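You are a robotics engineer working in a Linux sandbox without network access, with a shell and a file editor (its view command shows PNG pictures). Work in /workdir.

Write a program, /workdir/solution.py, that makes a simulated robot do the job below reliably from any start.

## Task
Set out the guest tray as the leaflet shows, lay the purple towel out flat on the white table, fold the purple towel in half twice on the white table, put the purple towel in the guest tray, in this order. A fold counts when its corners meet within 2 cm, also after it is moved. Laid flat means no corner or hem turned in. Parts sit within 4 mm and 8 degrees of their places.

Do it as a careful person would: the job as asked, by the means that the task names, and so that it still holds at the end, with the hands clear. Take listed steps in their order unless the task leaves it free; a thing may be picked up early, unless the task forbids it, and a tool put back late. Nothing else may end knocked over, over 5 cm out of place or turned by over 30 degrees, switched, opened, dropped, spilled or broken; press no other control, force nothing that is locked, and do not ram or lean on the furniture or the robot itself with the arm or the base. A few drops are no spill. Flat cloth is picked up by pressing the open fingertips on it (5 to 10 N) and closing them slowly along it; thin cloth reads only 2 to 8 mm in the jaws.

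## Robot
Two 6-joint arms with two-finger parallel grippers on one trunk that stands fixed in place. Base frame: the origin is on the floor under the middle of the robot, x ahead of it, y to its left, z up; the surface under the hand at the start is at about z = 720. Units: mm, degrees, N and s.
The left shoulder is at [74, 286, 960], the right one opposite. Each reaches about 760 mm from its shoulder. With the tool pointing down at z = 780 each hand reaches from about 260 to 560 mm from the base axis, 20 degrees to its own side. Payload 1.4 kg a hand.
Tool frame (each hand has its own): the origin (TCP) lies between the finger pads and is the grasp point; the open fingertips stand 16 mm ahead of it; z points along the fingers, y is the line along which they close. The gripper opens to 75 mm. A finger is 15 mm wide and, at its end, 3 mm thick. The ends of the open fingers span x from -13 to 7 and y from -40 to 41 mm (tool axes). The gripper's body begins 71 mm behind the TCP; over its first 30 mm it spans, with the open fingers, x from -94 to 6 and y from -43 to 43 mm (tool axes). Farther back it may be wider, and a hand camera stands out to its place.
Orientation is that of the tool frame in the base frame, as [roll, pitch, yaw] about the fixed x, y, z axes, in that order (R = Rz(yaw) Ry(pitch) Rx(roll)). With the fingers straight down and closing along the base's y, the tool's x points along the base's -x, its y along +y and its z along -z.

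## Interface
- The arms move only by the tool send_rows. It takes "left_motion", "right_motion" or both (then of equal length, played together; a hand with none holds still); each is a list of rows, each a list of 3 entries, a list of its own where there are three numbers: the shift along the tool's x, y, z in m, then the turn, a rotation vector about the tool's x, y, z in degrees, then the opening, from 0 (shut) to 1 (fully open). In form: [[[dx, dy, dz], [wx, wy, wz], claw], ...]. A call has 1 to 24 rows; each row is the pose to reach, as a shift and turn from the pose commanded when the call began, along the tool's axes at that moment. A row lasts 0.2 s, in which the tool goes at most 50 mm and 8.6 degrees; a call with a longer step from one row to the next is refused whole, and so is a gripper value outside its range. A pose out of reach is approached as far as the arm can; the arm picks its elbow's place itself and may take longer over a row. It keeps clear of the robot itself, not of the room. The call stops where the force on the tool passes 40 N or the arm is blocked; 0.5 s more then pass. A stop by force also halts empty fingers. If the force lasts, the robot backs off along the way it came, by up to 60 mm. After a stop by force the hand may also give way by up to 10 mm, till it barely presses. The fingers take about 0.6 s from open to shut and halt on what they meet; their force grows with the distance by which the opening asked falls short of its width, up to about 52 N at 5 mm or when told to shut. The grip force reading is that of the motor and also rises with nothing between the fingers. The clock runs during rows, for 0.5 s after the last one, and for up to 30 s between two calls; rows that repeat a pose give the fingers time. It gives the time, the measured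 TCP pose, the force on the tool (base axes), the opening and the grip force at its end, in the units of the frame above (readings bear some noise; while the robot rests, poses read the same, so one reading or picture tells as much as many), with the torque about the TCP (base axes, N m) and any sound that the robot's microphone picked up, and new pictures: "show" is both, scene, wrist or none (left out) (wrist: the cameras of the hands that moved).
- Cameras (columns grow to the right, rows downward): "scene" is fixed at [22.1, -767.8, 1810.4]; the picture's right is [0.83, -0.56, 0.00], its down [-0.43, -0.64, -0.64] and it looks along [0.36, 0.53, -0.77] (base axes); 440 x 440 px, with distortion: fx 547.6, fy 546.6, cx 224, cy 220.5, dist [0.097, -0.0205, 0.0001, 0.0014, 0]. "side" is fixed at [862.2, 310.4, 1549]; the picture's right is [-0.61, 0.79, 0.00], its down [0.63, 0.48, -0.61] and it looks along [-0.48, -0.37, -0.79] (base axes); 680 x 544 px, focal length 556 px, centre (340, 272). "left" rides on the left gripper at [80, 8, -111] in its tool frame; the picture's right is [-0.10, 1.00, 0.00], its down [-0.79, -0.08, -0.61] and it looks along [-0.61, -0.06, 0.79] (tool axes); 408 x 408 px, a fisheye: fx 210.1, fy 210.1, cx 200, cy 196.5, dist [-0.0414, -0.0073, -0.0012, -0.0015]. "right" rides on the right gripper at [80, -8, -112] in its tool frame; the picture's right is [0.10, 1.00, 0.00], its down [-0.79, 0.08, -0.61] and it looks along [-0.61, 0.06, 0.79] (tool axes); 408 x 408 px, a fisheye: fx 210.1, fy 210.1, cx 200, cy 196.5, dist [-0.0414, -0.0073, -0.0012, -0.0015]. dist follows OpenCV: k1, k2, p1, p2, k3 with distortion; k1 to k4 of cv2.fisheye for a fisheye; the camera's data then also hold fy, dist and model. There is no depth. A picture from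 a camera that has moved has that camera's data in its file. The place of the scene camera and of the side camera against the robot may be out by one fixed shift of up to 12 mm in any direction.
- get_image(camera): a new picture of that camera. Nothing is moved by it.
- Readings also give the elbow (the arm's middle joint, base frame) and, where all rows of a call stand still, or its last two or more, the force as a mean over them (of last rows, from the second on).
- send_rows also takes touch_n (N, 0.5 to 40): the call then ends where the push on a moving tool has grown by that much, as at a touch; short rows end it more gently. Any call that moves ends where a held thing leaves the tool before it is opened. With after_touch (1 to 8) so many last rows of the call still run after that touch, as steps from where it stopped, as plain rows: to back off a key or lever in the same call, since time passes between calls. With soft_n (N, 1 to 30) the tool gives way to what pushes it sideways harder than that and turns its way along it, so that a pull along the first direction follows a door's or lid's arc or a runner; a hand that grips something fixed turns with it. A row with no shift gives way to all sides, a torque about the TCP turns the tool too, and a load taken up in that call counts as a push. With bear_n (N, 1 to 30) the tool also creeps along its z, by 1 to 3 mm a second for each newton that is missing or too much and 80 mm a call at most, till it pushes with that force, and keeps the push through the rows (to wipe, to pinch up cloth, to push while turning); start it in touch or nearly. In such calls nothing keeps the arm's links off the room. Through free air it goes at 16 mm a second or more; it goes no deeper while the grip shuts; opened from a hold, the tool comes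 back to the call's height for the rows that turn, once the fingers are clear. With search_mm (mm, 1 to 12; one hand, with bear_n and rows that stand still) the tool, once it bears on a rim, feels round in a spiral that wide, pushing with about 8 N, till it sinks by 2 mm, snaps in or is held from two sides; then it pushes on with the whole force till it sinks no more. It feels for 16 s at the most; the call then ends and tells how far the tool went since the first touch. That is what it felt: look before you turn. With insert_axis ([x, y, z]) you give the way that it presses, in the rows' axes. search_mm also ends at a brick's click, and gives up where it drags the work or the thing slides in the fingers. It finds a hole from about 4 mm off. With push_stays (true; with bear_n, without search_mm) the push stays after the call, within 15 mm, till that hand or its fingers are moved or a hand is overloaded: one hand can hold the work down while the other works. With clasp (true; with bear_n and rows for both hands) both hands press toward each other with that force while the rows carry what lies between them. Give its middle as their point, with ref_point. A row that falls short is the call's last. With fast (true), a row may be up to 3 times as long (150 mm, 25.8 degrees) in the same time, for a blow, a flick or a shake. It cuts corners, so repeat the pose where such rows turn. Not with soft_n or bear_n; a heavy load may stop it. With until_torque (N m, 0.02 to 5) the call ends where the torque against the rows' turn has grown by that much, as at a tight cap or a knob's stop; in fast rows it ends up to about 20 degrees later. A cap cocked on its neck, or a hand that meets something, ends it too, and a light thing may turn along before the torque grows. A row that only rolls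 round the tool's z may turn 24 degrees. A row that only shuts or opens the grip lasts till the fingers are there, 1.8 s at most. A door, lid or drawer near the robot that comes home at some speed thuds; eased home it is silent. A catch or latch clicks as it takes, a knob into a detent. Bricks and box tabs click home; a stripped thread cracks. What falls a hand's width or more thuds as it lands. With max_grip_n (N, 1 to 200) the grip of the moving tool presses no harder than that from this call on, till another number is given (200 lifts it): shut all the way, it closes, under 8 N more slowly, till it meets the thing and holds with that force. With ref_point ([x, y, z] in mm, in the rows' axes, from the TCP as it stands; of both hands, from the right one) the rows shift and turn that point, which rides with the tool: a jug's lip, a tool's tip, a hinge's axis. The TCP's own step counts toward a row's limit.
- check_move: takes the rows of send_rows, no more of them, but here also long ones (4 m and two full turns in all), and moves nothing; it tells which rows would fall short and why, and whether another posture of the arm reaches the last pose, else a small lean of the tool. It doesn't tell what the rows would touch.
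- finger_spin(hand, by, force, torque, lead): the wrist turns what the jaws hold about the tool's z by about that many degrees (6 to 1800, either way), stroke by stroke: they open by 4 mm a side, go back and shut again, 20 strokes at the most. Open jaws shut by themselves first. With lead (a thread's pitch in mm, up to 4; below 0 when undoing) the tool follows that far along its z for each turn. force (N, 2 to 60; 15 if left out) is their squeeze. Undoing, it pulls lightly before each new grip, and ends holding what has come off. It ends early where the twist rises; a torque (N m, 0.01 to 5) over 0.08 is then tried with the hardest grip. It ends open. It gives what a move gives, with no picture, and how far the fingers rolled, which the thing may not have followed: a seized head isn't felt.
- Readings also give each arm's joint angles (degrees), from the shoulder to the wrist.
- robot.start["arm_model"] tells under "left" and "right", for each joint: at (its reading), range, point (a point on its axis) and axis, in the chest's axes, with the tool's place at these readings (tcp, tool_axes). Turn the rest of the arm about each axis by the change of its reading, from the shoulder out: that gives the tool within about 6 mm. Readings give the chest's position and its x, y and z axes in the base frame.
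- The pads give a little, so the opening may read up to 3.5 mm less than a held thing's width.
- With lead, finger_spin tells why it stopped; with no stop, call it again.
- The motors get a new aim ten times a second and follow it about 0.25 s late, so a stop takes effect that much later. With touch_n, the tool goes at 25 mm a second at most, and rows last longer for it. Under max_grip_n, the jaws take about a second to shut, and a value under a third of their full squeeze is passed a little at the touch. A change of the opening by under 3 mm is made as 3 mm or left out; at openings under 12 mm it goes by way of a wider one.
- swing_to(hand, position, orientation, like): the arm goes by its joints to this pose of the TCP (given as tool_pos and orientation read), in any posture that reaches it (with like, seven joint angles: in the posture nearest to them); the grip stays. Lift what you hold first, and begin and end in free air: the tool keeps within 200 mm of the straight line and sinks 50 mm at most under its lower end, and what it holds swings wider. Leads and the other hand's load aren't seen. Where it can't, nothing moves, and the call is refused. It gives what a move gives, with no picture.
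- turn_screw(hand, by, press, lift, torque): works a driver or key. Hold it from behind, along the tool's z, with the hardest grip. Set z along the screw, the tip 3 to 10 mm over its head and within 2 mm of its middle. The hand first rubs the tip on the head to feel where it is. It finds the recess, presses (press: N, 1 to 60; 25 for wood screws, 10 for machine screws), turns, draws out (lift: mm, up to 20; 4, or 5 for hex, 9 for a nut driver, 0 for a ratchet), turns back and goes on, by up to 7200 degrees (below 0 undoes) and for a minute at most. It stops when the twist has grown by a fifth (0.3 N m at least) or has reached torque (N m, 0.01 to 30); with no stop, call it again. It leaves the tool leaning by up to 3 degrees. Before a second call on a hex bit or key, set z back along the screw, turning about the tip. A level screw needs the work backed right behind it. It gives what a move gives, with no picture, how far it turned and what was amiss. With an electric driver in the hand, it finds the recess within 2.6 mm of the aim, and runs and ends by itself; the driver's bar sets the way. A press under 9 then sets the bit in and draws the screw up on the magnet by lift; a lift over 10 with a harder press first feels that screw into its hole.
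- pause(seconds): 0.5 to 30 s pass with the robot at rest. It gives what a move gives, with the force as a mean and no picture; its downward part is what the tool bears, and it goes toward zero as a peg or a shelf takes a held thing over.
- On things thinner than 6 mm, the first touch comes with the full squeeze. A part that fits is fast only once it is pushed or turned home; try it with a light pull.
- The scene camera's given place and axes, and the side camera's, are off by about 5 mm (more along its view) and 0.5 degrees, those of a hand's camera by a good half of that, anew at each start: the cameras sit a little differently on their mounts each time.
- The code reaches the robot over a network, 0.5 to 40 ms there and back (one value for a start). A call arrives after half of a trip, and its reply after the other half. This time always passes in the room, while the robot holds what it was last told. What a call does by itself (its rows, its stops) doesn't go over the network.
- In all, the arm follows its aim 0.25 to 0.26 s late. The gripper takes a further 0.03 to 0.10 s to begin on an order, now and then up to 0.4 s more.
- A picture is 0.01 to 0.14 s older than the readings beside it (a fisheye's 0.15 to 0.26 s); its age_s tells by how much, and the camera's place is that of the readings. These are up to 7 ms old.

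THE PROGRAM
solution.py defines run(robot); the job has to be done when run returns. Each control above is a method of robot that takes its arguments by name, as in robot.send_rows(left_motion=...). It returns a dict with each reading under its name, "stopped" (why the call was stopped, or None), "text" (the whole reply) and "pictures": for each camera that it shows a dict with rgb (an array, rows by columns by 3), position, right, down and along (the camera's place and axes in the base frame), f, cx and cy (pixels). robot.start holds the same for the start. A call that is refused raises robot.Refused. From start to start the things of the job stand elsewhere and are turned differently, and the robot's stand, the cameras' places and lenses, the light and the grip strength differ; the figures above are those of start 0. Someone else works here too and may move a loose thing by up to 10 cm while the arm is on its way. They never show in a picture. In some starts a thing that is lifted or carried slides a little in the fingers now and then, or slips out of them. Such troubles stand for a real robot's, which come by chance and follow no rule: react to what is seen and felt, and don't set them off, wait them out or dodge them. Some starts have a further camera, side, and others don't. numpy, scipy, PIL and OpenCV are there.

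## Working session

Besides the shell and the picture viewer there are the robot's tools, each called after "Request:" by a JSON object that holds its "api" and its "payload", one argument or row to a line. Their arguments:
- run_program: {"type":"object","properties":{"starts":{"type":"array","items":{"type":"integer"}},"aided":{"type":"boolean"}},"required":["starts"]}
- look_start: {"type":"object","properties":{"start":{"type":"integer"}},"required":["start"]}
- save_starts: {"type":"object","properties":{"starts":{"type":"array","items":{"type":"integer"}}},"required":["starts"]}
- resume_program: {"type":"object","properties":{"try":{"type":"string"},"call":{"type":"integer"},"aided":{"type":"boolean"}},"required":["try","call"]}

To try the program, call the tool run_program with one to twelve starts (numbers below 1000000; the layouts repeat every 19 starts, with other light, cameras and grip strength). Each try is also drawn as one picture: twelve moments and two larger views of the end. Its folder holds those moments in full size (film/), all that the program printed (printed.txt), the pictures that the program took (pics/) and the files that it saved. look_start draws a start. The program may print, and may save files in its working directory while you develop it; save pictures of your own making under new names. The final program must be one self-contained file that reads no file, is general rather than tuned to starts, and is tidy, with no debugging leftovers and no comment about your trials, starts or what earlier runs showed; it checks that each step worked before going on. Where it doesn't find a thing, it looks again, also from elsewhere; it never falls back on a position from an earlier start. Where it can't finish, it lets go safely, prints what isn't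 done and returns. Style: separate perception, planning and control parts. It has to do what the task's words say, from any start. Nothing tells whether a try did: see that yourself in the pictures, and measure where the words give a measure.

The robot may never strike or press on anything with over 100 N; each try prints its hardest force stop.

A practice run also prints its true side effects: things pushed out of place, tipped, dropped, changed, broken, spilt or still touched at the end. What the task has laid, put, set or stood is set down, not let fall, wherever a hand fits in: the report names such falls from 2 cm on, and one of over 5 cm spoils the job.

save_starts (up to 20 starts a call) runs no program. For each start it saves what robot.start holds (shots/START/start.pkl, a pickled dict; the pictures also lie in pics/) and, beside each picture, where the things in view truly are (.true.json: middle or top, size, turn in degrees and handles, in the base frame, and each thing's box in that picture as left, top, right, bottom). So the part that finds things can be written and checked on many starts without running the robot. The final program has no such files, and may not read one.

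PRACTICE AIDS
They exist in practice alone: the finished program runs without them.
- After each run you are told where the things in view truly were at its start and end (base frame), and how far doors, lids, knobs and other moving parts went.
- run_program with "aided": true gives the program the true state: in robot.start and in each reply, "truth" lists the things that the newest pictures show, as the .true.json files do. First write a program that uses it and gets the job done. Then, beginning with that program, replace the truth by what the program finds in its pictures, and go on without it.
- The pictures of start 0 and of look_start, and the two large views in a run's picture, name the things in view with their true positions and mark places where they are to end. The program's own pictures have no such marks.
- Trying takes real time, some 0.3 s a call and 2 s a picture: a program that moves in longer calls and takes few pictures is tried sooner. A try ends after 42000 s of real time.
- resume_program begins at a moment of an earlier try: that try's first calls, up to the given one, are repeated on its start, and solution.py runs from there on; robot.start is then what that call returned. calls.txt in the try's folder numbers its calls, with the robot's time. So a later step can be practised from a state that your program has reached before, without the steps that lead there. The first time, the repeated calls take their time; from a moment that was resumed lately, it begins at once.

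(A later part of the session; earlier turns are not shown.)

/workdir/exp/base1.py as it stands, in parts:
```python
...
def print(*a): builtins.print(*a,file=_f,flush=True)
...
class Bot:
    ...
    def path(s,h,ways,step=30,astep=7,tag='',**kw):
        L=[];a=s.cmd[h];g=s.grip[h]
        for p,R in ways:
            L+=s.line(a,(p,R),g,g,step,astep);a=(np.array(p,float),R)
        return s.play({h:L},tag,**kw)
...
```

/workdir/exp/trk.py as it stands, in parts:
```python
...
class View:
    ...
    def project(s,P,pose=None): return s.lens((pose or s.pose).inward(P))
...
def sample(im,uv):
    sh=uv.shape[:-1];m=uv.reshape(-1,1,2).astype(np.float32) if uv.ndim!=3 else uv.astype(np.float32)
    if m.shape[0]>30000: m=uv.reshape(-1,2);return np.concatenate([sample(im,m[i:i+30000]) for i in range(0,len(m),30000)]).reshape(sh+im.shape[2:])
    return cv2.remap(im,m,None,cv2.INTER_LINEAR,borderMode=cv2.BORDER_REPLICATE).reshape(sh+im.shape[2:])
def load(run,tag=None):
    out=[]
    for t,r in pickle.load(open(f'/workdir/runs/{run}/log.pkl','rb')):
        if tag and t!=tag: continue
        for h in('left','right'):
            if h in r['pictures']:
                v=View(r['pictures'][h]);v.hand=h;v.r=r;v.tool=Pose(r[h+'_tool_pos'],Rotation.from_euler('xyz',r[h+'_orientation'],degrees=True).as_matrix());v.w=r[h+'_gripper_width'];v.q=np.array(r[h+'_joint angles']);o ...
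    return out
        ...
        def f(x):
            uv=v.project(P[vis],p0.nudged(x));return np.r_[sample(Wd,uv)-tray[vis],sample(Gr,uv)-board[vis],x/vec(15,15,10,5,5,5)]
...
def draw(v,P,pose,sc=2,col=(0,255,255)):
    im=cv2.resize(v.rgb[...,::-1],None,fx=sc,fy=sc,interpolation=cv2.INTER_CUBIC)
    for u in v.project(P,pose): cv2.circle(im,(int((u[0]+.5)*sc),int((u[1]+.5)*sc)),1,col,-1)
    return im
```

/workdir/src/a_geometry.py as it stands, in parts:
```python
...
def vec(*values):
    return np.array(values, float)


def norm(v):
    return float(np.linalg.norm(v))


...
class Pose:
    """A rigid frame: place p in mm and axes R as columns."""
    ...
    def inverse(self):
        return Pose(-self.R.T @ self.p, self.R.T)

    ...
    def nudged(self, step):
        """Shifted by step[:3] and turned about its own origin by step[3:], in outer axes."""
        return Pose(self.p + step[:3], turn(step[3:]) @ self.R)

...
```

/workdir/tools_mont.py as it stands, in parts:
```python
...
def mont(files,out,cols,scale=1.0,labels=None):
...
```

```bash
cd /workdir && cat exp/e5.py && cat t7.py && cat tools_mont.py lastrun.py
```

```text
import sys;sys.path.insert(0,'/workdir/exp')
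from base1 import *
def run(robot):
    b=Bot(robot);rng=np.random.default_rng(START);h='right';v=START//19
    T=np.array(b.truth['bamboo guest tray']['centre'][:2])
    try:
        b.go('left',[320,330,950],ori(0,5))
        if v==0:
            b.go(h,[330,-130,860],ori(90,70))
            for yaw in(0,90,45):
                for g in (1,0): b.go('left',[330,70,900],ori(yaw),grip=g,hold=2);b.pic('right','finger')
            b.go('left',[320,330,950],ori(0,5))
            b.go(h,[400,-300,900],ori(0))
            for n,t in b.truth.items():
                if any(k in n for k in('lotion','dish','guest soap','jar')):
                    c=t['centre'];b.go(h,[c[0],c[1],860 if 'lotion' in n else 825],ori(-90 if 'lotion' not in n else 0),hold=1,show='wrist',tag='part')
                    b.go(h,[c[0]+10,c[1],860 if 'lotion' in n else 830],ori(20),hold=1,show='wrist',tag='part')
            return
        b.quiet=True
        for trial in range(6):
            p=A(T[0]+rng.uniform(-90,90),T[1]-60,880);R=ori(0 if trial%2 else -60)
            b.go(h,p+[0,-150,60],R);b.go(h,p+[0,0,40],R);b.go(h,p,R,step=10,hold=1);E=[]
            for k in range(7):
                e=p-b.pose(h)[0];w=lg(R@b.pose(h)[1].T);E.append(np.r_[e,np.linalg.norm(w)])
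                c=b.cmd[h]
                if v==1: b.go(h,c[0]+e,c[1],hold=1)
                if v==2: b.go(h,c[0]+e*.6,rv(w*.6)@c[1],hold=1)
                if v==3:
                    q=c[0]+e*.8;L=[(q+A(np.cos(a*2.1),np.sin(a*2.1),(-1)**a*.7)*r,c[1],1) for a,r in enumerate([3,2.5,2,1.5,1,.5,0,0])];b.play({h:L})
                if v==4:
                    q=c[0]+e*.8;b.play({h:[(q+[0,0,12],c[1],1)]*2+[(q+[0,0,z],c[1],1) for z in(8,4,2,0,0)]})
            print(' '.join(str(e) for e in E),b.last['clock'])
            d=[]
            for k in range(4): b.by(h,[0,0,-8],step=4);d.append(b.pose(h)[0]-p)
            print('    down',*d)
    finally: b.save()
import sys;sys.path.insert(0,'exp')
from trk import *
D=pickle.load(open('tmp/calib.pkl','rb'));AM=pickle.load(open('shots/0/start.pkl','rb'))['arm_model']
IDX=[0,1,3,4,5,6]
def fk(h,q):
    m=AM[h];T=Pose((0,0,960));ax=[]
    for i in IDX:
        a=unit(m['axis'][i]);c=np.array(m['point'][i]);ax.append((T.outward(c),T.R@a));R=turn(a*(q[i]-m['at'][i]));T=T@Pose(c-R@c,R)
    return T@Pose(m['tcp'],np.array(m['tool_axes']).T),ax
for run in sorted(set(d['run'] for d in D)):
  for h in('right','left'):
    E=[d for d in D if d['run']==run and d['hand']==h]
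    e=np.array([Pose(*d['tool']).step_to(fk(h,d['q'])[0]) for d in E]);
    for mode in('joint','joint+tool','joint+tool+grav'):
        A=[];B=[];Wt=[]
        for d in E:
            tool=Pose(*d['tool']);cam=tool@Pose(*d['mount']);_,ax=fk(h,d['q']);cols=[]
            for c,a in ax: cols.append(np.r_[np.cross(a,cam.p-c)*np.pi/180,a])
            for k in range(3): cols.append(np.r_[tool.R[:,k],0,0,0])
            for k in range(3): cols.append(np.r_[0,0,0,tool.R[:,k]])
            sig=[3]*6+[3]*3+[.3]*3
            if 'tool' in mode:
                for k in range(3): cols.append(np.r_[np.eye(3)[k],0,0,0])
                sig=[3]*6+[10]*3+[3]*3+[10]*3
            if 'grav' in mode:
                w=ax[4][0];el=ax[2][0]
                for j in(1,2,3):
                    c,a=ax[j];tq=np.dot(a,np.cross((w if j<3 else tool.p)-c,-UP))/300;cols.append(cols[j]*tq);sig.append(2)
            A.append(np.array(cols).T);B.append(cam.step_to(Pose(*d['cam'])));Wt.append(np.linalg.inv(np.linalg.inv(d['H'])*.3+np.diag([.5,.5,.5,.1,.1,.1])**2))
        H=sum(a.T@w@a for a,w in zip(A,Wt))+np.diag(1/np.array(sig)**2);x=np.linalg.solve(H,sum(a.T@w@b for a,w,b in zip(A,Wt,B)))
        R=np.array([b-a@x for a,b in zip(A,B)]);good=[np.sqrt(np.trace(np.linalg.inv(d['H'])[:3,:3]))<3 for d in E]
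        lev=np.array([r[:3]+np.cross(np.radians(r[3:]),d['tool'][0]-d['cam'][0]) for r,d in zip(R,E)])
        print(run[4:],h[0],mode.ljust(15),sum(good),'tcp',lev[good].std(0).round(1),'rot',R[good,3:].std(0).round(2),x.round(1))
  print('fk',np.abs(e).max(0))
import sys,cv2,numpy as np
def mont(files,out,cols,scale=1.0,labels=None):
    ims=[cv2.imread(f) if isinstance(f,str) else f for f in files]
    ims=[cv2.resize(i,None,fx=scale,fy=scale,interpolation=cv2.INTER_CUBIC if scale>1 else cv2.INTER_AREA) for i in ims]
    h=max(i.shape[0] for i in ims);w=max(i.shape[1] for i in ims)
    rows=(len(ims)+cols-1)//cols
    M=np.zeros((rows*h,cols*w,3),np.uint8)
    for k,i in enumerate(ims):
        r,c=divmod(k,cols);M[r*h:r*h+i.shape[0],c*w:c*w+i.shape[1]]=i
        if labels: cv2.putText(M,str(labels[k]),(c*w+4,r*h+16),0,0.55,(0,255,255),2)
    cv2.imwrite(out,M)
if __name__=='__main__':
    out=sys.argv[1];cols=int(sys.argv[2]);sc=float(sys.argv[3]);fs=sys.argv[4:]
    mont(fs,out,cols,sc,[f.split('/')[-1][:-4] if 'shots' not in f else f.split('/')[1] for f in fs])
import sys,glob,os
from tools_mont import mont
# usage: lastrun.py run cams cols scale [from to]
r=sys.argv[1]; d=sorted(glob.glob('runs/*'))[int(r)] if r.startswith('-') else glob.glob(f'runs/{r}_*')[0]
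fs=sorted(f for f in glob.glob(d+'/pics/*.png') if any(f.endswith(c+'.png') for c in sys.argv[2].split(',')))
if len(sys.argv)>5:
    a=sys.argv[5]
    fs=eval('fs['+a+']') if ':' in a else [fs[int(i)] for i in a.split(',')]
print(d,len(fs))
mont(fs,'tmp/a.png',int(sys.argv[3]),float(sys.argv[4]),[os.path.basename(f)[:-4] for f in fs])
```

```bash
cd /workdir && for s in 19 38 57 76; do echo == $s; cat runs/006_start$s/out.txt | tail -n +2; done
```

```text
== 19
[-0.8 -0.9 -5.1  0.7] [-0.4 -0.9 -0.3  0.7] [-0.   0.2  0.2  0.6] [0.1 0.2 0.3 0.6] [0.2 0.  0.3 0.6] [ 0.3 -0.1  0.4  0.6] [ 0.3 -0.1  0.4  0.6] 14.6
    down [ 1.1 -0.1 -6.3] [  0.3   0.3 -14. ] [  1.    0.1 -22.7] [  0.6  -0.2 -30.6]
[ 0.1 -0.7 -2.6  0.4] [ 0.4 -0.4  0.4  0.3] [0.3 0.  0.4 0.3] [0.2 0.  0.4 0.3] [-0.6  0.  -0.7  0.2] [-0.6 -0.1 -0.7  0.4] [-0.3 -0.3  0.4  0.4] 30.5
    down [ 0.3  0.2 -7.3] [ -0.1  -0.4 -14.3] [  0.5  -0.2 -20.4] [  0.8   0.  -27.5]
[-2.   0.2 -4.9  0.5] [-0.7  0.1  0.4  0.4] [ 1.  -0.1  1.4  0.3] [ 1.  -0.1  1.4  0.4] [1.  0.1 1.4 0.4] [1.5 0.3 0.9 0.4] [-1.6 -0.2 -1.4  0.3] 46.2
    down [ 2.4  0.8 -4.8] [  2.1   0.5 -12. ] [  1.8   1.  -20.5] [  2.1   1.2 -27.8]
[-1.6 -0.8 -4.1  0.6] [0.2 0.3 0.1 0.5] [0.2 0.3 0.2 0.4] [0.2 0.3 0.2 0.4] [0.7 0.1 0.8 0.4] [0.8 0.  0.7 0.4] [0.6 0.2 0.7 0.4] 62.0
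    down [ 2.7  1.6 -5.4] [  2.2   1.1 -13.1] [  2.8   1.6 -21.5] [  2.9   1.7 -29.5]
[-1.4 -0.2 -4.9  0.6] [-0.1  0.4  0.1  0.6] [-0.   0.4  0.1  0.5] [-0.1 -0.2  0.4  0.5] [-0.1  0.   0.4  0.5] [-0.1  0.   0.4  0.5] [-0.   0.   0.5  0.5] 77.7
    down [-0.3  0.2 -5.9] [  0.2   0.4 -14.5] [  0.6   0.8 -22. ] [  0.1   0.5 -30.2]
[-1.3 -0.6 -6.9  0.8] [0.1 0.1 1.8 0.6] [ 0.6 -0.2  2.1  0.6] [1.9 0.3 1.8 0.3] [-0.5  0.  -0.9  0.5] [-0.6  0.1  0.   0.4] [-0.6  0.1  0.   0.4] 93.4
    down [ 0.8  0.7 -4.3] [  1.3   0.4 -12.1] [  1.5   0.5 -19.6] [  0.9   0.6 -27.3]
== 38
[-1.4 -1.1 -5.6  0.7] [-0.4  0.4 -1.5  0.4] [0.2 0.5 1.  0.2] [0.6 1.  1.5 0.1] [1.1 0.6 1.6 0.3] [0.9 0.6 1.5 0.2] [-0.5  0.  -0.3  0.1] 14.7
    down [ 2.8  0.7 -2.9] [  2.9   1.  -11.3] [  2.7   0.9 -19.6] [  2.9   0.7 -27.6]
[-1.2 -0.6 -5.3  0.6] [-0.5 -0.1 -1.7  0.2] [-0.1  0.  -0.7  0.2] [-0.5 -0.3 -0.4  0.3] [-0.6  0.5  0.5  0.3] [-0.2 -0.3  0.5  0.3] [-0.3  0.2  0.5  0.1] 30.6
    down [-0.3 -0.9 -6.4] [ -0.8   0.  -14.7] [ -0.7  -0.3 -23.8] [ -0.2  -0.1 -30.8]
[-1.3 -0.5 -6.8  0.7] [-0.8 -0.2 -2.2  0.7] [-0.5  0.1 -0.2  0.2] [ 0.2 -0.4  1.6  0.1] [ 0.3 -0.1  1.4  0.3] [0.3 0.  1.4 0.2] [0.6 0.1 1.4 0.3] 46.5
    down [ 0.2  0.3 -5.9] [  1.   -0.3 -11.1] [  1.    0.4 -19.1] [  1.8   0.5 -27.5]
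[-3.   0.4 -6.6  0.9] [-1.   0.5 -2.2  0.5] [-0.5  0.2  0.6  0.2] [-0.4  0.2  0.7  0.2] [0.  0.1 1.1 0.1] [0.  0.1 1.1 0.1] [0.1 0.  1.1 0.1] 62.5
    down [-0.5  0.9 -5. ] [ -0.    1.  -11.5] [ -0.1   1.4 -20.2] [  0.4   1.2 -28.1]
[-1.7  0.2 -7.4  1. ] [-0.8  0.3 -2.8  0.5] [1.  0.7 2.4 0.5] [-0.1  0.4  1.8  0.3] [-0.   0.3  1.9  0.3] [ 0.1 -0.1  2.2  0.2] [ 0.2 -0.6  2.2  0.2] 78.3
    down [ 1.1  0.6 -4.3] [  1.2   0.5 -10.3] [  2.    0.9 -16.5] [  1.5   1.  -23.6]
[-2.  -0.7 -4.3  0.7] [-1.5  0.  -1.8  0.5] [-0.4  0.4 -0.1  0.2] [-0.3  0.3  0.   0.2] [-0.2  0.3  0.   0.2] [ 0.  -0.1  1.   0.2] [ 0.1 -0.1  1.   0.2] 94.2
    down [-0.4 -0.3 -6.8] [ -0.5   0.1 -14. ] [ -0.1   0.4 -22.3] [  0.1   0.2 -30.7]
== 57
[-0.3 -0.3 -6.4  0.7] [ 0.9 -0.7  2.5  0.5] [-0.6 -0.3  1.3  0.4] [ 0.1 -0.5  1.6  0.5] [0.6 0.3 0.9 0.4] [ 0.3 -0.1 -0.2  0.4] [-0.3  0.3 -0.2  0.4] 23.1
    down [-0.1  0.2 -4.4] [  1.    0.6 -10.3] [  0.8   0.5 -19. ] [  1.9   0.4 -26.6]
[-0.2 -0.1 -6.1  0.8] [ 0.5 -0.1  2.4  0.5] [-0.2  0.   1.6  0.5] [ 0.5 -0.2  1.1  0.4] [-0.3 -0.5  0.1  0.5] [-0.4 -0.1  0.1  0.5] [-0.   0.4  0.1  0.4] 47.3
    down [ 0.4  0.5 -4.8] [  1.1   1.4 -11.5] [  1.2   1.1 -19. ] [  1.7   1.  -27. ]
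[-0.5  0.2 -6.   0.9] [-0.6  0.6  1.7  0.5] [ 0.2 -0.2  1.5  0.4] [ 0.  -0.3  0.7  0.4] [-0.3 -0.4  0.1  0.4] [0.4 0.  1.4 0.4] [ 0.1  0.6 -0.2  0.3] 71.4
    down [ 0.1  0.4 -4.7] [ 0.4  0.2 -9.4] [  1.1   0.6 -18.1] [  1.6  -0.1 -25.3]
[-1.   0.1 -5.2  0.8] [1.  0.  2.1 0.4] [ 1.  -0.2  1.8  0.3] [-0.5 -1.3 -0.6  0.4] [0.4 0.  0.6 0.3] [-0.   0.1  0.3  0.3] [-0.8 -0.1  0.1  0.3] 95.4
    down [ 0.7  0.6 -3.8] [  0.7   0.  -11.4] [  1.2   0.3 -19.6] [  1.4   0.5 -27.4]
[-0.7 -1.2 -4.8  0.9] [0.9 0.3 1.6 0.5] [1.  0.5 1.  0.4] [ 0.6 -0.5  1.   0.5] [-1.1 -0.1 -0.7  0.5] [-1.  -0.2  0.3  0.6] [-0.5  0.2  0.8  0.5] 119.5
    down [ 1.3  0.3 -3.8] [  0.3   0.2 -13.2] [  0.5  -0.2 -20.5] [  0.3  -0.4 -27.8]
[-0.9 -0.6 -4.   0.7] [ 1.  -0.4  1.4  0.5] [0.8 0.  1.3 0.4] [ 0.1 -0.8  0.4  0.4] [ 0.1 -0.6  0.4  0.3] [-0.  -0.2  0.3  0.3] [0.4 0.2 0.1 0.3] 143.5
    down [ 1.9  0.5 -3.5] [  1.4   0.3 -11.9] [  1.5   0.6 -20.1] [  1.2   0.6 -28.9]
== 76
[-0.5 -0.8 -7.4  1.1] [-0.8 -0.9 -1.4  1.1] [ 0.2 -0.4  1.5  1. ] [-0.3 -0.8 -0.1  1. ] [ 0.  -0.1  1.1  1. ] [-0.3  0.2 -0.5  0.9] [0.5 0.2 0.9 0.9] 22.3
    down [-0.4 -0.1 -6.5] [  0.6   0.  -14.6] [  0.8   0.3 -22.9] [  0.5  -0.2 -30.1]
[-0.3 18.9  2.6  1.9] [-2.7  4.7 -7.8  2.1] [-0.   0.8  1.   2. ] [-0.   0.4  0.8  2. ] [-0.8 -0.1 -1.4  2.1] [-0.1 -0.2  0.3  2. ] [1.6 0.2 3.6 1.9] 45.2
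    down [ 1.8  0.6 -3.3] [  0.8   0.7 -12.2] [  1.4   0.5 -19.3] [  1.3   0.7 -27.6]
[-2.8 17.3 -4.7  2.2] [-0.8  4.2 -0.3  2.3] [-1.3  0.3 -1.1  2.4] [0.8 0.1 1.6 2.3] [-0.1  0.2  0.3  2.1] [-0.1 -0.2  0.   2.1] [ 0.4 -0.2  0.4  2.1] 68.1
    down [ 0.1  0.6 -7.3] [ -0.    0.4 -14.9] [  1.1   0.9 -22.3] [  0.9   0.8 -31.2]
[-2.2 17.7 -4.4  2.5] [-1.8  3.2 -0.6  2.5] [0.6 1.7 1.6 2.4] [-0.5  0.1 -0.7  2.4] [-0.2 -0.7 -1.   2.5] [0.5 0.  0.7 2.4] [-0.5 -0.7 -1.1  2.5] 91.0
    down [-0.4  0.2 -7.8] [  0.6   0.7 -15.5] [  0.3   0.4 -24.2] [  0.2   0.4 -32. ]
[-2.5 12.5 -1.1  2.2] [-0.1  2.3 -0.4  2.2] [-0.5  1.3 -0.8  2.2] [-0.3  0.   0.8  2.3] [0.2 0.3 0.4 2.2] [-0.1 -0.3 -0.5  2.2] [ 0.7 -0.1  0.8  2.2] 113.9
    down [ 0.7  0.1 -7.4] [  0.8   0.1 -15.5] [  1.    0.6 -23.8] [  1.3   0.6 -31.1]
[-2.8 14.8 -2.2  2.3] [-1.8  2.9 -0.4  2.3] [0.6 0.7 0.8 2.2] [ 0.7  0.4 -0.2  2.2] [-0.5 -0.8 -0.4  2.3] [0.1 0.  0.  2.3] [-0.6 -0.1  0.2  2.3] 136.8
    down [-0.6  0.1 -7.9] [  0.1   0.4 -15.4] [  0.1   0.5 -23.2] [  0.1   0.2 -30.8]
```

```bash
cd /workdir && cat > t10.py <<'E'
import sys;sys.path.insert(0,'exp')
from trk import *
from tools_mont import mont
V=load('006_start0','finger')
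mont([v.rgb[60:300,80:320,::-1].copy() for v in V],'tmp/a.png',3,2.2)
V=load('006_start0','part')
mont([v.rgb[20:260,80:320,::-1].copy() for v in V],'tmp/b.png',5,1.6)
E
python t10.py
```

```text
(no output)
```

View /workdir/tmp/a.png

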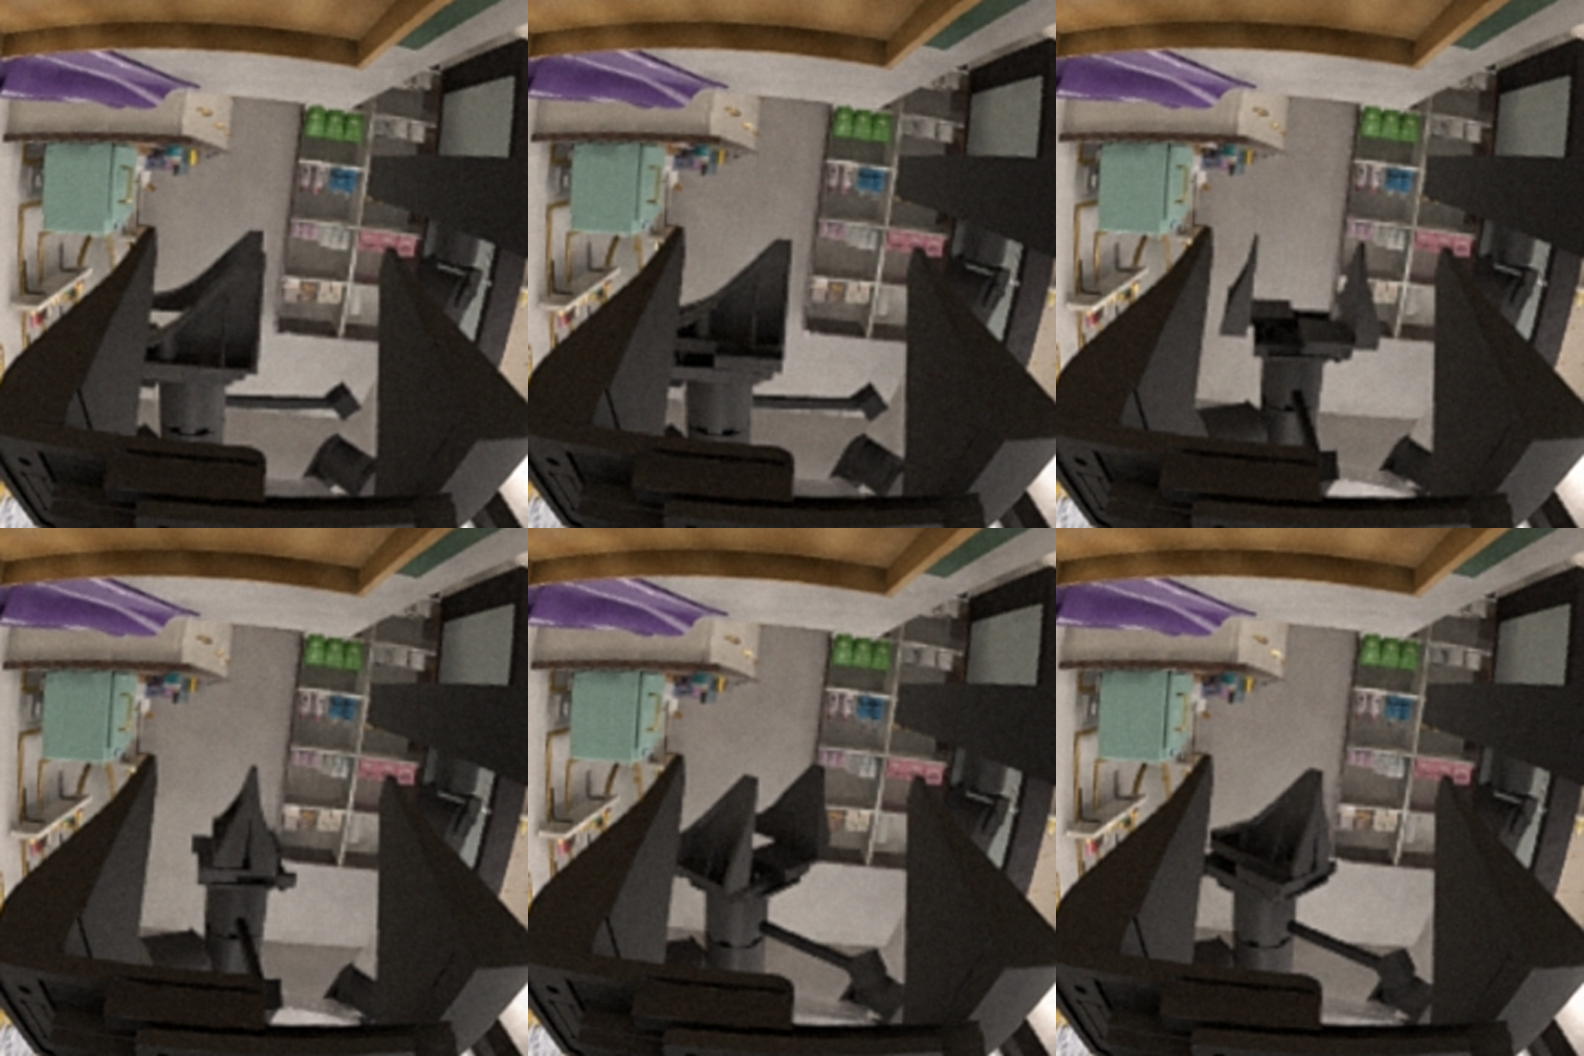

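View /workdir/tmp/b.png

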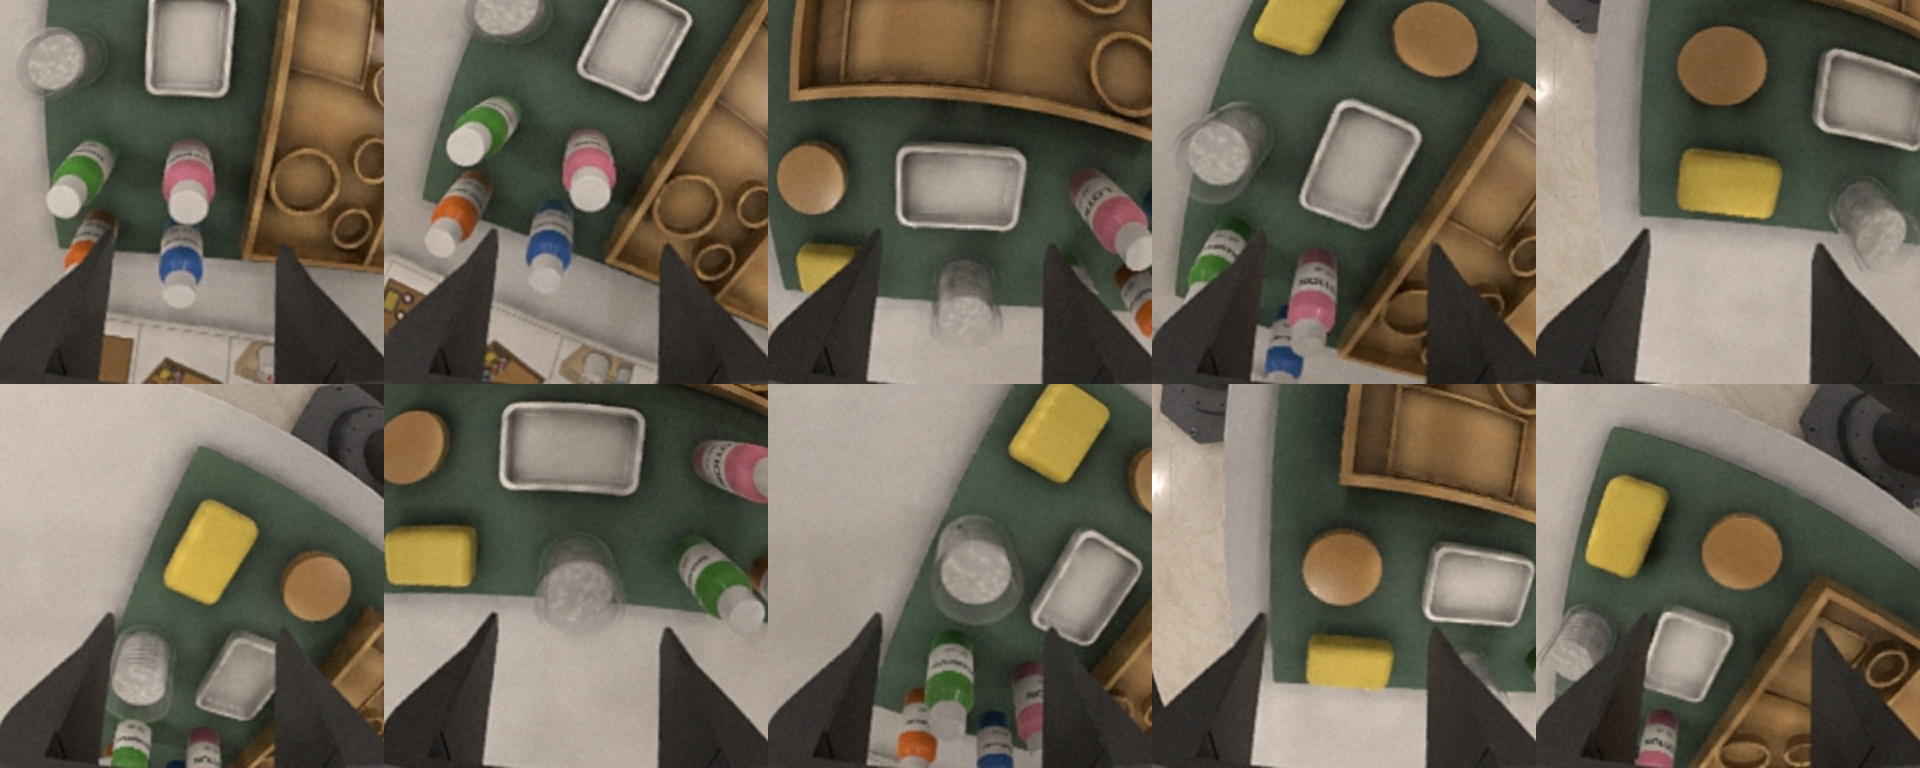

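```bash
cd /workdir
python - <<'E'
import json,pickle,numpy as np
t=json.load(open('shots/3/pics/000_right.true.json'))
print(json.dumps(t)[:2500])
for k in range(0,19,2):
    s=pickle.load(open(f'shots/{k}/start.pkl','rb'));print(k,s['left_tool_pos'],s['right_tool_pos'],s['left_orientation'],list(s['pictures']))
print(s['arm_model'])
print({k:v for k,v in s['pictures']['right'].items() if k!='rgb'})
E
cat > t10.py <<'E'
import sys;sys.path.insert(0,'exp')
from trk import *
from tools_mont import mont
ims=[]
for h in('left','right'):
    S=np.array([pickle.load(open(f'shots/{k}/start.pkl','rb'))['pictures'][h]['rgb'] for k in range(19)])
    ims.append((255*(S[4,:,:,::-1]/255.)**.6).astype(np.uint8))
for i in ims:
    for r in range(0,408,50): i[r,::4]=(0,0,255);i[::4,r]=(0,0,255)
mont(ims,'tmp/a.png',2,2)
E
python t10.py
```

```text
{"time_s": 0.0, "things": [{"name": "small shampoo bottle", "centre": [415.0, -535.0, 770.0], "size": [31.0, 31.0, 85.0], "yaw": -83.0, "tilt": 0, "foot_top_z": [728.0, 813.0], "box": [190, 192, 204, 225]}, {"name": "small conditioner bottle", "centre": [472.0, -473.0, 770.0], "size": [31.0, 31.0, 85.0], "yaw": -117.0, "tilt": 0, "foot_top_z": [728.0, 813.0], "box": [212, 212, 225, 242]}, {"name": "small body wash bottle", "centre": [494.0, -548.0, 770.0], "size": [31.0, 31.0, 85.0], "yaw": 58.0, "tilt": 0, "foot_top_z": [728.0, 813.0], "box": [182, 214, 196, 245]}, {"name": "small lotion bottle", "centre": [415.0, -465.0, 770.0], "size": [31.0, 31.0, 85.0], "yaw": -97.0, "tilt": 0, "foot_top_z": [728.0, 813.0], "box": [219, 195, 233, 228]}, {"name": "china soap dish", "centre": [325.0, -473.0, 736.0], "size": [55.0, 79.0, 16.0], "yaw": -88.0, "tilt": 0, "foot_top_z": [728.0, 744.0], "box": [216, 156, 245, 188]}, {"name": "guest soap", "centre":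 [240.0, -545.0, 739.0], "size": [38.0, 62.0, 23.0], "yaw": -92.0, "tilt": 0, "foot_top_z": [728.0, 751.0], "box": [192, 120, 215, 151]}, {"name": "cotton pad jar", "centre": [308.0, -548.0, 756.0], "size": [48.0, 48.0, 56.0], "yaw": 90.0, "tilt": 0, "foot_top_z": [728.0, 784.0], "box": [185, 152, 208, 184]}, {"name": "wooden jar lid", "centre": [228.0, -470.0, 737.0], "size": [49.0, 49.0, 18.0], "yaw": -88.0, "tilt": 0, "foot_top_z": [728.0, 746.0], "box": [227, 122, 252, 147]}, {"name": "purple towel", "centre": [564.0, 101.0, 733.0], "corners": [[429.0, 14.0, 723.0], [630.0, -70.0, 727.0], [698.0, 193.0, 723.0], [467.0, 269.0, 725.0]], "top_z": 763.0, "own_corners": [[630.0, -70.0, 727.0], [698.0, 193.0, 723.0], [467.0, 269.0, 725.0], [429.0, 14.0, 723.0]], "lies_open": 0.54, "box": [312, 213, 384, 266]}, {"name": "white table", "top": [565.0, -410.0, 720.0], "size": [1480.0, 820.0], "yaw": -90.0}, {"name": "guest tray", "top": [355.0, -205.0, 734.0], "size": [180.0, 256.0], "yaw": -90.0}, {"name": "bamboo guest tray", "centre": [355.0, -262.0, 741.0], "size": [306.0, 268.0, 26.0], "yaw": -90.0, "tilt": 0, "foot_top_z": [728.0, 754.0], "box": [237, 134, 366, 239]}, {"name": "green work board", "centre": [345.0, -340.0, 724.0], "size": [480.0, 330.0, 8.0], "yaw": -90.0, "tilt": 0, "foot_top_z": [720.0, 728.0], "box": [178, 103, 366, 226]}]}
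0 [271.9, 33.4, 946.5] [362.6, -308.6, 945.9] [-179.9, 0.5, 179.6] ['scene', 'right', 'left', 'side']
2 [274.5, -5.1, 947.3] [190.1, -523.4, 1019.1] [-179.7, 0.7, 179.8] ['scene', 'right', 'left', 'side']
4 [274.0, -8.0, 947.2] [191.1, -523.9, 977.6] [-179.8, 0.6, 179.6] ['scene', 'right', 'left', 'side']
6 [273.7, 7.9, 979.7] [350.2, -390.6, 946.3] [-179.9, 0.5, 179.8] ['scene', 'right', 'left', 'side']
8 [273.3, 15.2, 970.0] [350.0, -296.0, 946.4] [-179.9, 0.5, 179.8] ['scene', 'right', 'left', 'side']
10 [268.7, -23.5, 948.0] [313.9, -383.0, 945.9] [179.8, -0.7, 179.8] ['scene', 'right', 'left', 'side']
12 [272.1, -9.5, 979.6] [190.6, -523.0, 975.6] [-179.1, 0.0, 179.8] ['scene', 'right', 'left', 'side']
14 [273.4, 18.0, 947.2] [189.0, -524.5, 987.2] [-179.8, 0.6, 179.7] ['scene', 'right', 'left', 'side']
16 [260.7, 77.7, 983.6] [236.7, -494.8, 989.6] [-179.5, -0.1, 179.7] ['scene', 'right', 'left', 'side']
18 [270.8, 61.5, 989.6] [335.9, -248.4, 1013.0] [-179.8, 1.2, 179.5] ['scene', 'right', 'left', 'side']
{'left': {'at': [43.5, 16.16, 0.0, 83.71, 79.15, 90.7, 43.02], 'range': [[-148.0, 173.0], [-88.0, 118.0], [0.0, 0.0], [2.0, 175.0], [-88.0, 88.0], [2.0, 178.0], [-118.0, 118.0]], 'point': [[60.0, 300.0, -40.9], [74.5, 286.2, 0.0], [74.5, 286.2, 0.0], [127.8, 235.6, 253.6], [310.4, 62.4, 270.7], [339.9, 34.4, 197.4], [312.0, 61.5, 161.4]], 'axis': [[0.0, 0.0, -1.0], [0.6883, 0.7254, 0.0], [0.0, 0.0, 0.0], [0.6883, 0.7254, 0.0], [0.6883, 0.7254, 0.0], [0.7253, -0.6882, 0.0171], [-0.0208, 0.0028, 0.9998]], 'slides': [False, False, False, False, False, False, False], 'tcp': [270.8, 61.5, 29.5], 'tool_axes': [[-0.9998, 0.0082, -0.0209], [0.0083, 1.0, -0.0026], [0.0208, -0.0028, -0.9998]]}, 'right': {'at': [8.97, 11.61, 0.0, 84.2, 83.92, 89.57, 8.8], 'range': [[-148.0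, 173.0], [-88.0, 118.0], [0.0, 0.0], [2.0, 175.0], [-88.0, 88.0], [2.0, 178.0], [-118.0, 118.0]], 'point': [[60.0, -300.0, -40.9], [79.8, -296.9, 0.0], [79.8, -296.9, 0.0], [132.2, -288.6, 258.6], [379.0, -249.6, 293.5], [418.3, -243.4, 219.7], [379.4, -249.3, 184.2]], 'axis': [[0.0, 0.0, 1.0], [-0.1559, 0.9878, 0.0], [0.0, 0.0, 0.0], [-0.1559, 0.9878, 0.0], [-0.1559, 0.9878, 0.0], [-0.9878, -0.1559, -0.0047], [0.0034, 0.0081, -1.0]], 'slides': [False, False, False, False, False, False, False], 'tcp': [335.9, -248.4, 53.1], 'tool_axes': [[-1.0, -0.003, -0.0035], [-0.003, 1.0, 0.0081], [0.0034, 0.0081, -1.0]]}}
{'position': array([ 255.7, -255.9, 1124.3]), 'right': array([-0.1016,  0.9948,  0.0082]), 'down': array([0.7851, 0.0751, 0.6148]), 'along': array([ 0.611 ,  0.0689, -0.7887]), 'f': 210.1, 'cx': 200.0, 'cy': 196.5, 'fy': 210.1, 'dist': array([-0.0414, -0.0073, -0.0012, -0.0015]), 'model': 'fisheye', 'age_s': 0.201}
```

View /workdir/tmp/a.png

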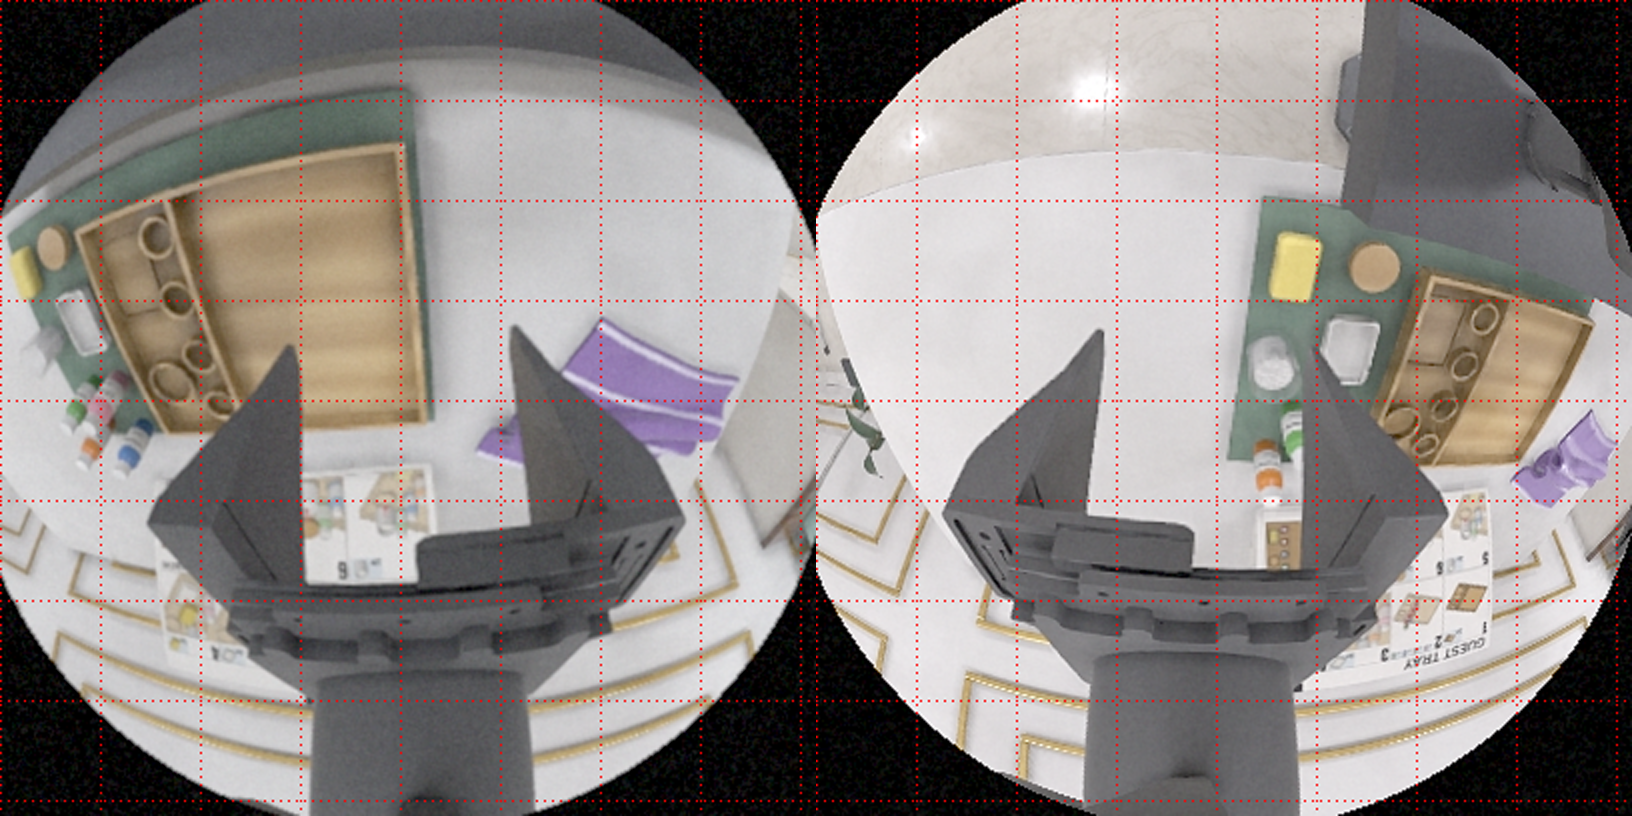

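```bash
cd /workdir && cat > t11.py <<'E'
import sys;sys.path.insert(0,'exp')
from trk import *
from tools_mont import mont
V=[]
for k in range(19):
    s=pickle.load(open(f'shots/{k}/start.pkl','rb'))
    for h in('left','right'):
        v=View(s['pictures'][h]);v.hand=h;v.tool=Pose(s[h+'_tool_pos'],Rotation.from_euler('xyz',s[h+'_orientation'],degrees=True).as_matrix());v.w=s[h+'_gripper_width'];v.key=(k,h);V.append(v)
for k in(0,2,5,7):
    for v in load(f'005_start{k}'):
        if v.w<70: v.key=(k,v.hand);V.append(v)
print([(v.key,v.w) for v in V[38:]])
for v in V: v.mount=v.tool.inverse()@v.read;v.L=np.log(v.im.mean(2)+15)
print(V[0].mount.p,V[1].mount.p, np.std([v.mount.p for v in V if v.hand=='left'],0))
Z=np.array([14,6,-4,-16,-28,-40,-52.])
def outline(m,w):
    P=[];T=[]
    zs=np.arange(13,-50,-2.5)
    for s in(1,-1):
        for f in(lambda z:vec(np.interp(-z,-Z,m[:7]),s*(w/2+m[14]),z),lambda z:vec(5,s*(w/2+np.interp(-z,-Z,m[7:14])),z)):
            for z in zs: P.append(f(z));T.append(f(z+.5))
        P+= [vec(m[15],s*(w/2+1.5),16)];T+=[vec(m[15],s*(w/2+2),16)]
    return np.array(P),np.array(T)
m=np.r_[-10,-15,-25,-38,-52,-70,-85, 3,5,7,10,14,18,23,0,5.]
keys=sorted(set(v.key for v in V));X={k:np.zeros(6) for k in keys}
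n1=len(np.arange(13,-50,-2.5));sg=np.r_[np.ones(n1),-np.ones(n1),1,-np.ones(n1),np.ones(n1),-1]
for it,rng in enumerate([12,9,6,4,3,2,2]):
    M=[]
    for v in V:
        P,T=outline(m,v.w);pose=v.mount.nudged(X[v.key]);uv=v.project(P,pose);t=v.project(T,pose)-uv;t/=np.linalg.norm(t,axis=1)[:,None];n=np.c_[t[:,1],-t[:,0]]*sg[:,None]
        d=np.arange(-rng,rng+.01,.25);B=uv[:,None]+n[:,None]*d[None,:,None]
        g=sample(v.L,B+n[:,None])-sample(v.L,B-n[:,None]);k=g.argmax(1);ok=(g.max(1)>.25)&(k>0)&(k<len(d)-1)
        G=v.im.mean(2);g=sample(G,B+n[:,None])-sample(G,B-n[:,None]);k=g.argmax(1)
        M.append((uv+n*d[k][:,None],n,ok))
    def res(x,v,mm,e): return (np.sum((v.project(outline(mm,v.w)[0],v.mount.nudged(x))-e[0])*e[1],1))[e[2]]
    N=len(m)+6*len(keys);H=np.zeros((N,N));b=np.zeros(N);R=[]
    for v,e in zip(V,M):
        x=X[v.key];r=res(x,v,m,e);J=np.zeros((len(r),N));i=len(m)+6*keys.index(v.key);R.append(r)
        for j in range(len(m)): J[:,j]=(res(x,v,m+np.eye(len(m))[j]*.1,e)-r)/.1
        for j in range(6): J[:,i+j]=(res(x+np.eye(6)[j]*.1,v,m,e)-r)/.1
        w=1/(1+(r/(rng/3))**2)**2/.3**2/5;H+=J.T@(J*w[:,None]);b-=J.T@(w*r)
    pr=np.r_[np.zeros(len(m)),np.tile(1/vec(2.5,2.5,2.5,.25,.25,.25)**2,len(keys))];cur=np.r_[m,np.concatenate([X[k] for k in keys])]
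    dx=np.linalg.solve(H+np.diag(pr+1e-3),b-pr*cur);cur+=dx;m=cur[:len(m)]
    for i,k in enumerate(keys): X[k]=cur[len(m)+6*i:][:6]
    R=np.concatenate(R);print(rng,len(R),np.median(abs(R)),m)
XX=np.array(list(X.values()));print(XX.mean(0),XX.std(0))
pickle.dump((m,X),open('tmp/finger.pkl','wb'))
mont([draw(v,outline(m,v.w)[0],v.mount.nudged(X[v.key]),3)[450:900,180:1080] for v in (V[8],V[9],V[-1],V[-2])],'tmp/a.png',2)
E
python t11.py
```

```text
[((0, 'right'), 38.0), ((0, 'right'), 0.0), ((0, 'right'), 37.7), ((0, 'right'), 0.0), ((0, 'right'), 38.0), ((0, 'right'), 0.0), ((0, 'right'), 38.0), ((0, 'right'), 0.0), ((0, 'right'), 38.0), ((0, 'right'), 0.0), ((0, 'right'), 37.7), ((0, 'right'), 0.0), ((0, 'left'), 38.0), ((0, 'left'), 0.0), ((0, 'left'), 38.0), ((0, 'left'), 0.0), ((0, 'left'), 37.7), ((0, 'left'), 0.0), ((0, 'left'), 37.7), ((0, 'left'), 0.0), ((2, 'right'), 38.0), ((2, 'right'), 0.0), ((2, 'right'), 37.8), ((2, 'right'), 0.0), ((2, 'right'), 37.6), ((2, 'right'), 0.0), ((2, 'right'), 37.9), ((2, 'right'), 0.0), ((2, 'right'), 37.8), ((2, 'right'), 0.0), ((2, 'right'), 37.6), ((2, 'right'), 0.0), ((2, 'left'), 38.0), ((2, 'left'), 0.0), ((2, 'left'), 38.0), ((2, 'left'), 0.0), ((2, 'left'), 38.0), ((2, 'left'), 0.0), ((2, 'left'), 38.0), ((2, 'left'), 0.0), ((5, 'right'), 38.0), ((5, 'right'), 0.0), ((5, 'right'), 38.0), ((5, 'right'), 0.0), ((5, 'right'), 37.7), ((5, 'right'), 0.0), ((5, 'right'), 37.7), ((5, 'right'), 0.0), ((5, 'right'), 38.0), ((5, 'right'), 0.0), ((5, 'right'), 37.4), ((5, 'right'), 0.0), ((5, 'left'), 38.0), ((5, 'left'), 0.0), ((5, 'left'), 38.0), ((5, 'left'), 0.0), ((5, 'left'), 38.0), ((5, 'left'), 0.0), ((5, 'left'), 38.0), ((5, 'left'), 0.0), ((7, 'right'), 37.8), ((7, 'right'), 0.0), ((7, 'right'), 37.8), ((7, 'right'),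 0.0), ((7, 'right'), 37.8), ((7, 'right'), 0.0), ((7, 'right'), 37.4), ((7, 'right'), 0.0), ((7, 'right'), 37.8), ((7, 'right'), 0.0), ((7, 'right'), 37.4), ((7, 'right'), 0.0), ((7, 'left'), 37.8), ((7, 'left'), 0.0), ((7, 'left'), 37.8), ((7, 'left'), 0.0), ((7, 'left'), 37.8), ((7, 'left'), 0.0), ((7, 'left'), 37.8), ((7, 'left'), 0.0)]
[  80.69    7.54 -111.42] [  79.1    -6.89 -111.63] [0.55 0.51 0.18]
12 9657 3.499999999999989 [-10.59 -15.41 -21.41 -27.9  -36.87 -65.51 -77.9    1.05   3.08   4.61   7.81  12.66  17.47  21.9   -0.36   2.35]
9 9793 0.9999999999999967 [-11.52 -18.01 -24.53 -32.13 -39.26 -62.77 -69.99   0.7    2.85   4.35   7.04  12.14  17.1   21.79   0.02   2.56]
6 9395 0.500000000000007 [-12.49 -19.59 -26.21 -33.66 -40.38 -57.75 -69.     0.32   2.67   4.2    6.66  11.74  16.74  21.58   0.38   2.2 ]
4 9077 0.49999999999999667 [-12.05 -19.5  -26.23 -33.64 -40.5  -51.14 -70.28   0.02   2.54   4.09   6.43  11.45  16.49  21.38   0.51   1.83]
3 8826 0.4999999999999846 [-11.75 -19.3  -26.13 -33.54 -40.68 -49.72 -68.88  -0.11   2.43   4.04   6.29  11.28  16.33  21.25   0.57   1.6 ]
2 8346 0.2500000000000111 [-11.33 -18.86 -25.81 -33.33 -40.42 -49.16 -64.76  -0.16   2.37   4.03   6.23  11.2   16.26  21.2    0.57   1.48]
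2 8338 0.2500000000000104 [-11.12 -18.55 -25.66 -33.18 -40.27 -48.96 -61.52  -0.19   2.34   4.03   6.21  11.17  16.21  21.18   0.56   1.42]
[-4.24 -0.32 -0.14 -0.12 -0.05  0.03] [2.48 1.98 3.1  0.14 0.1  0.2 ]
```

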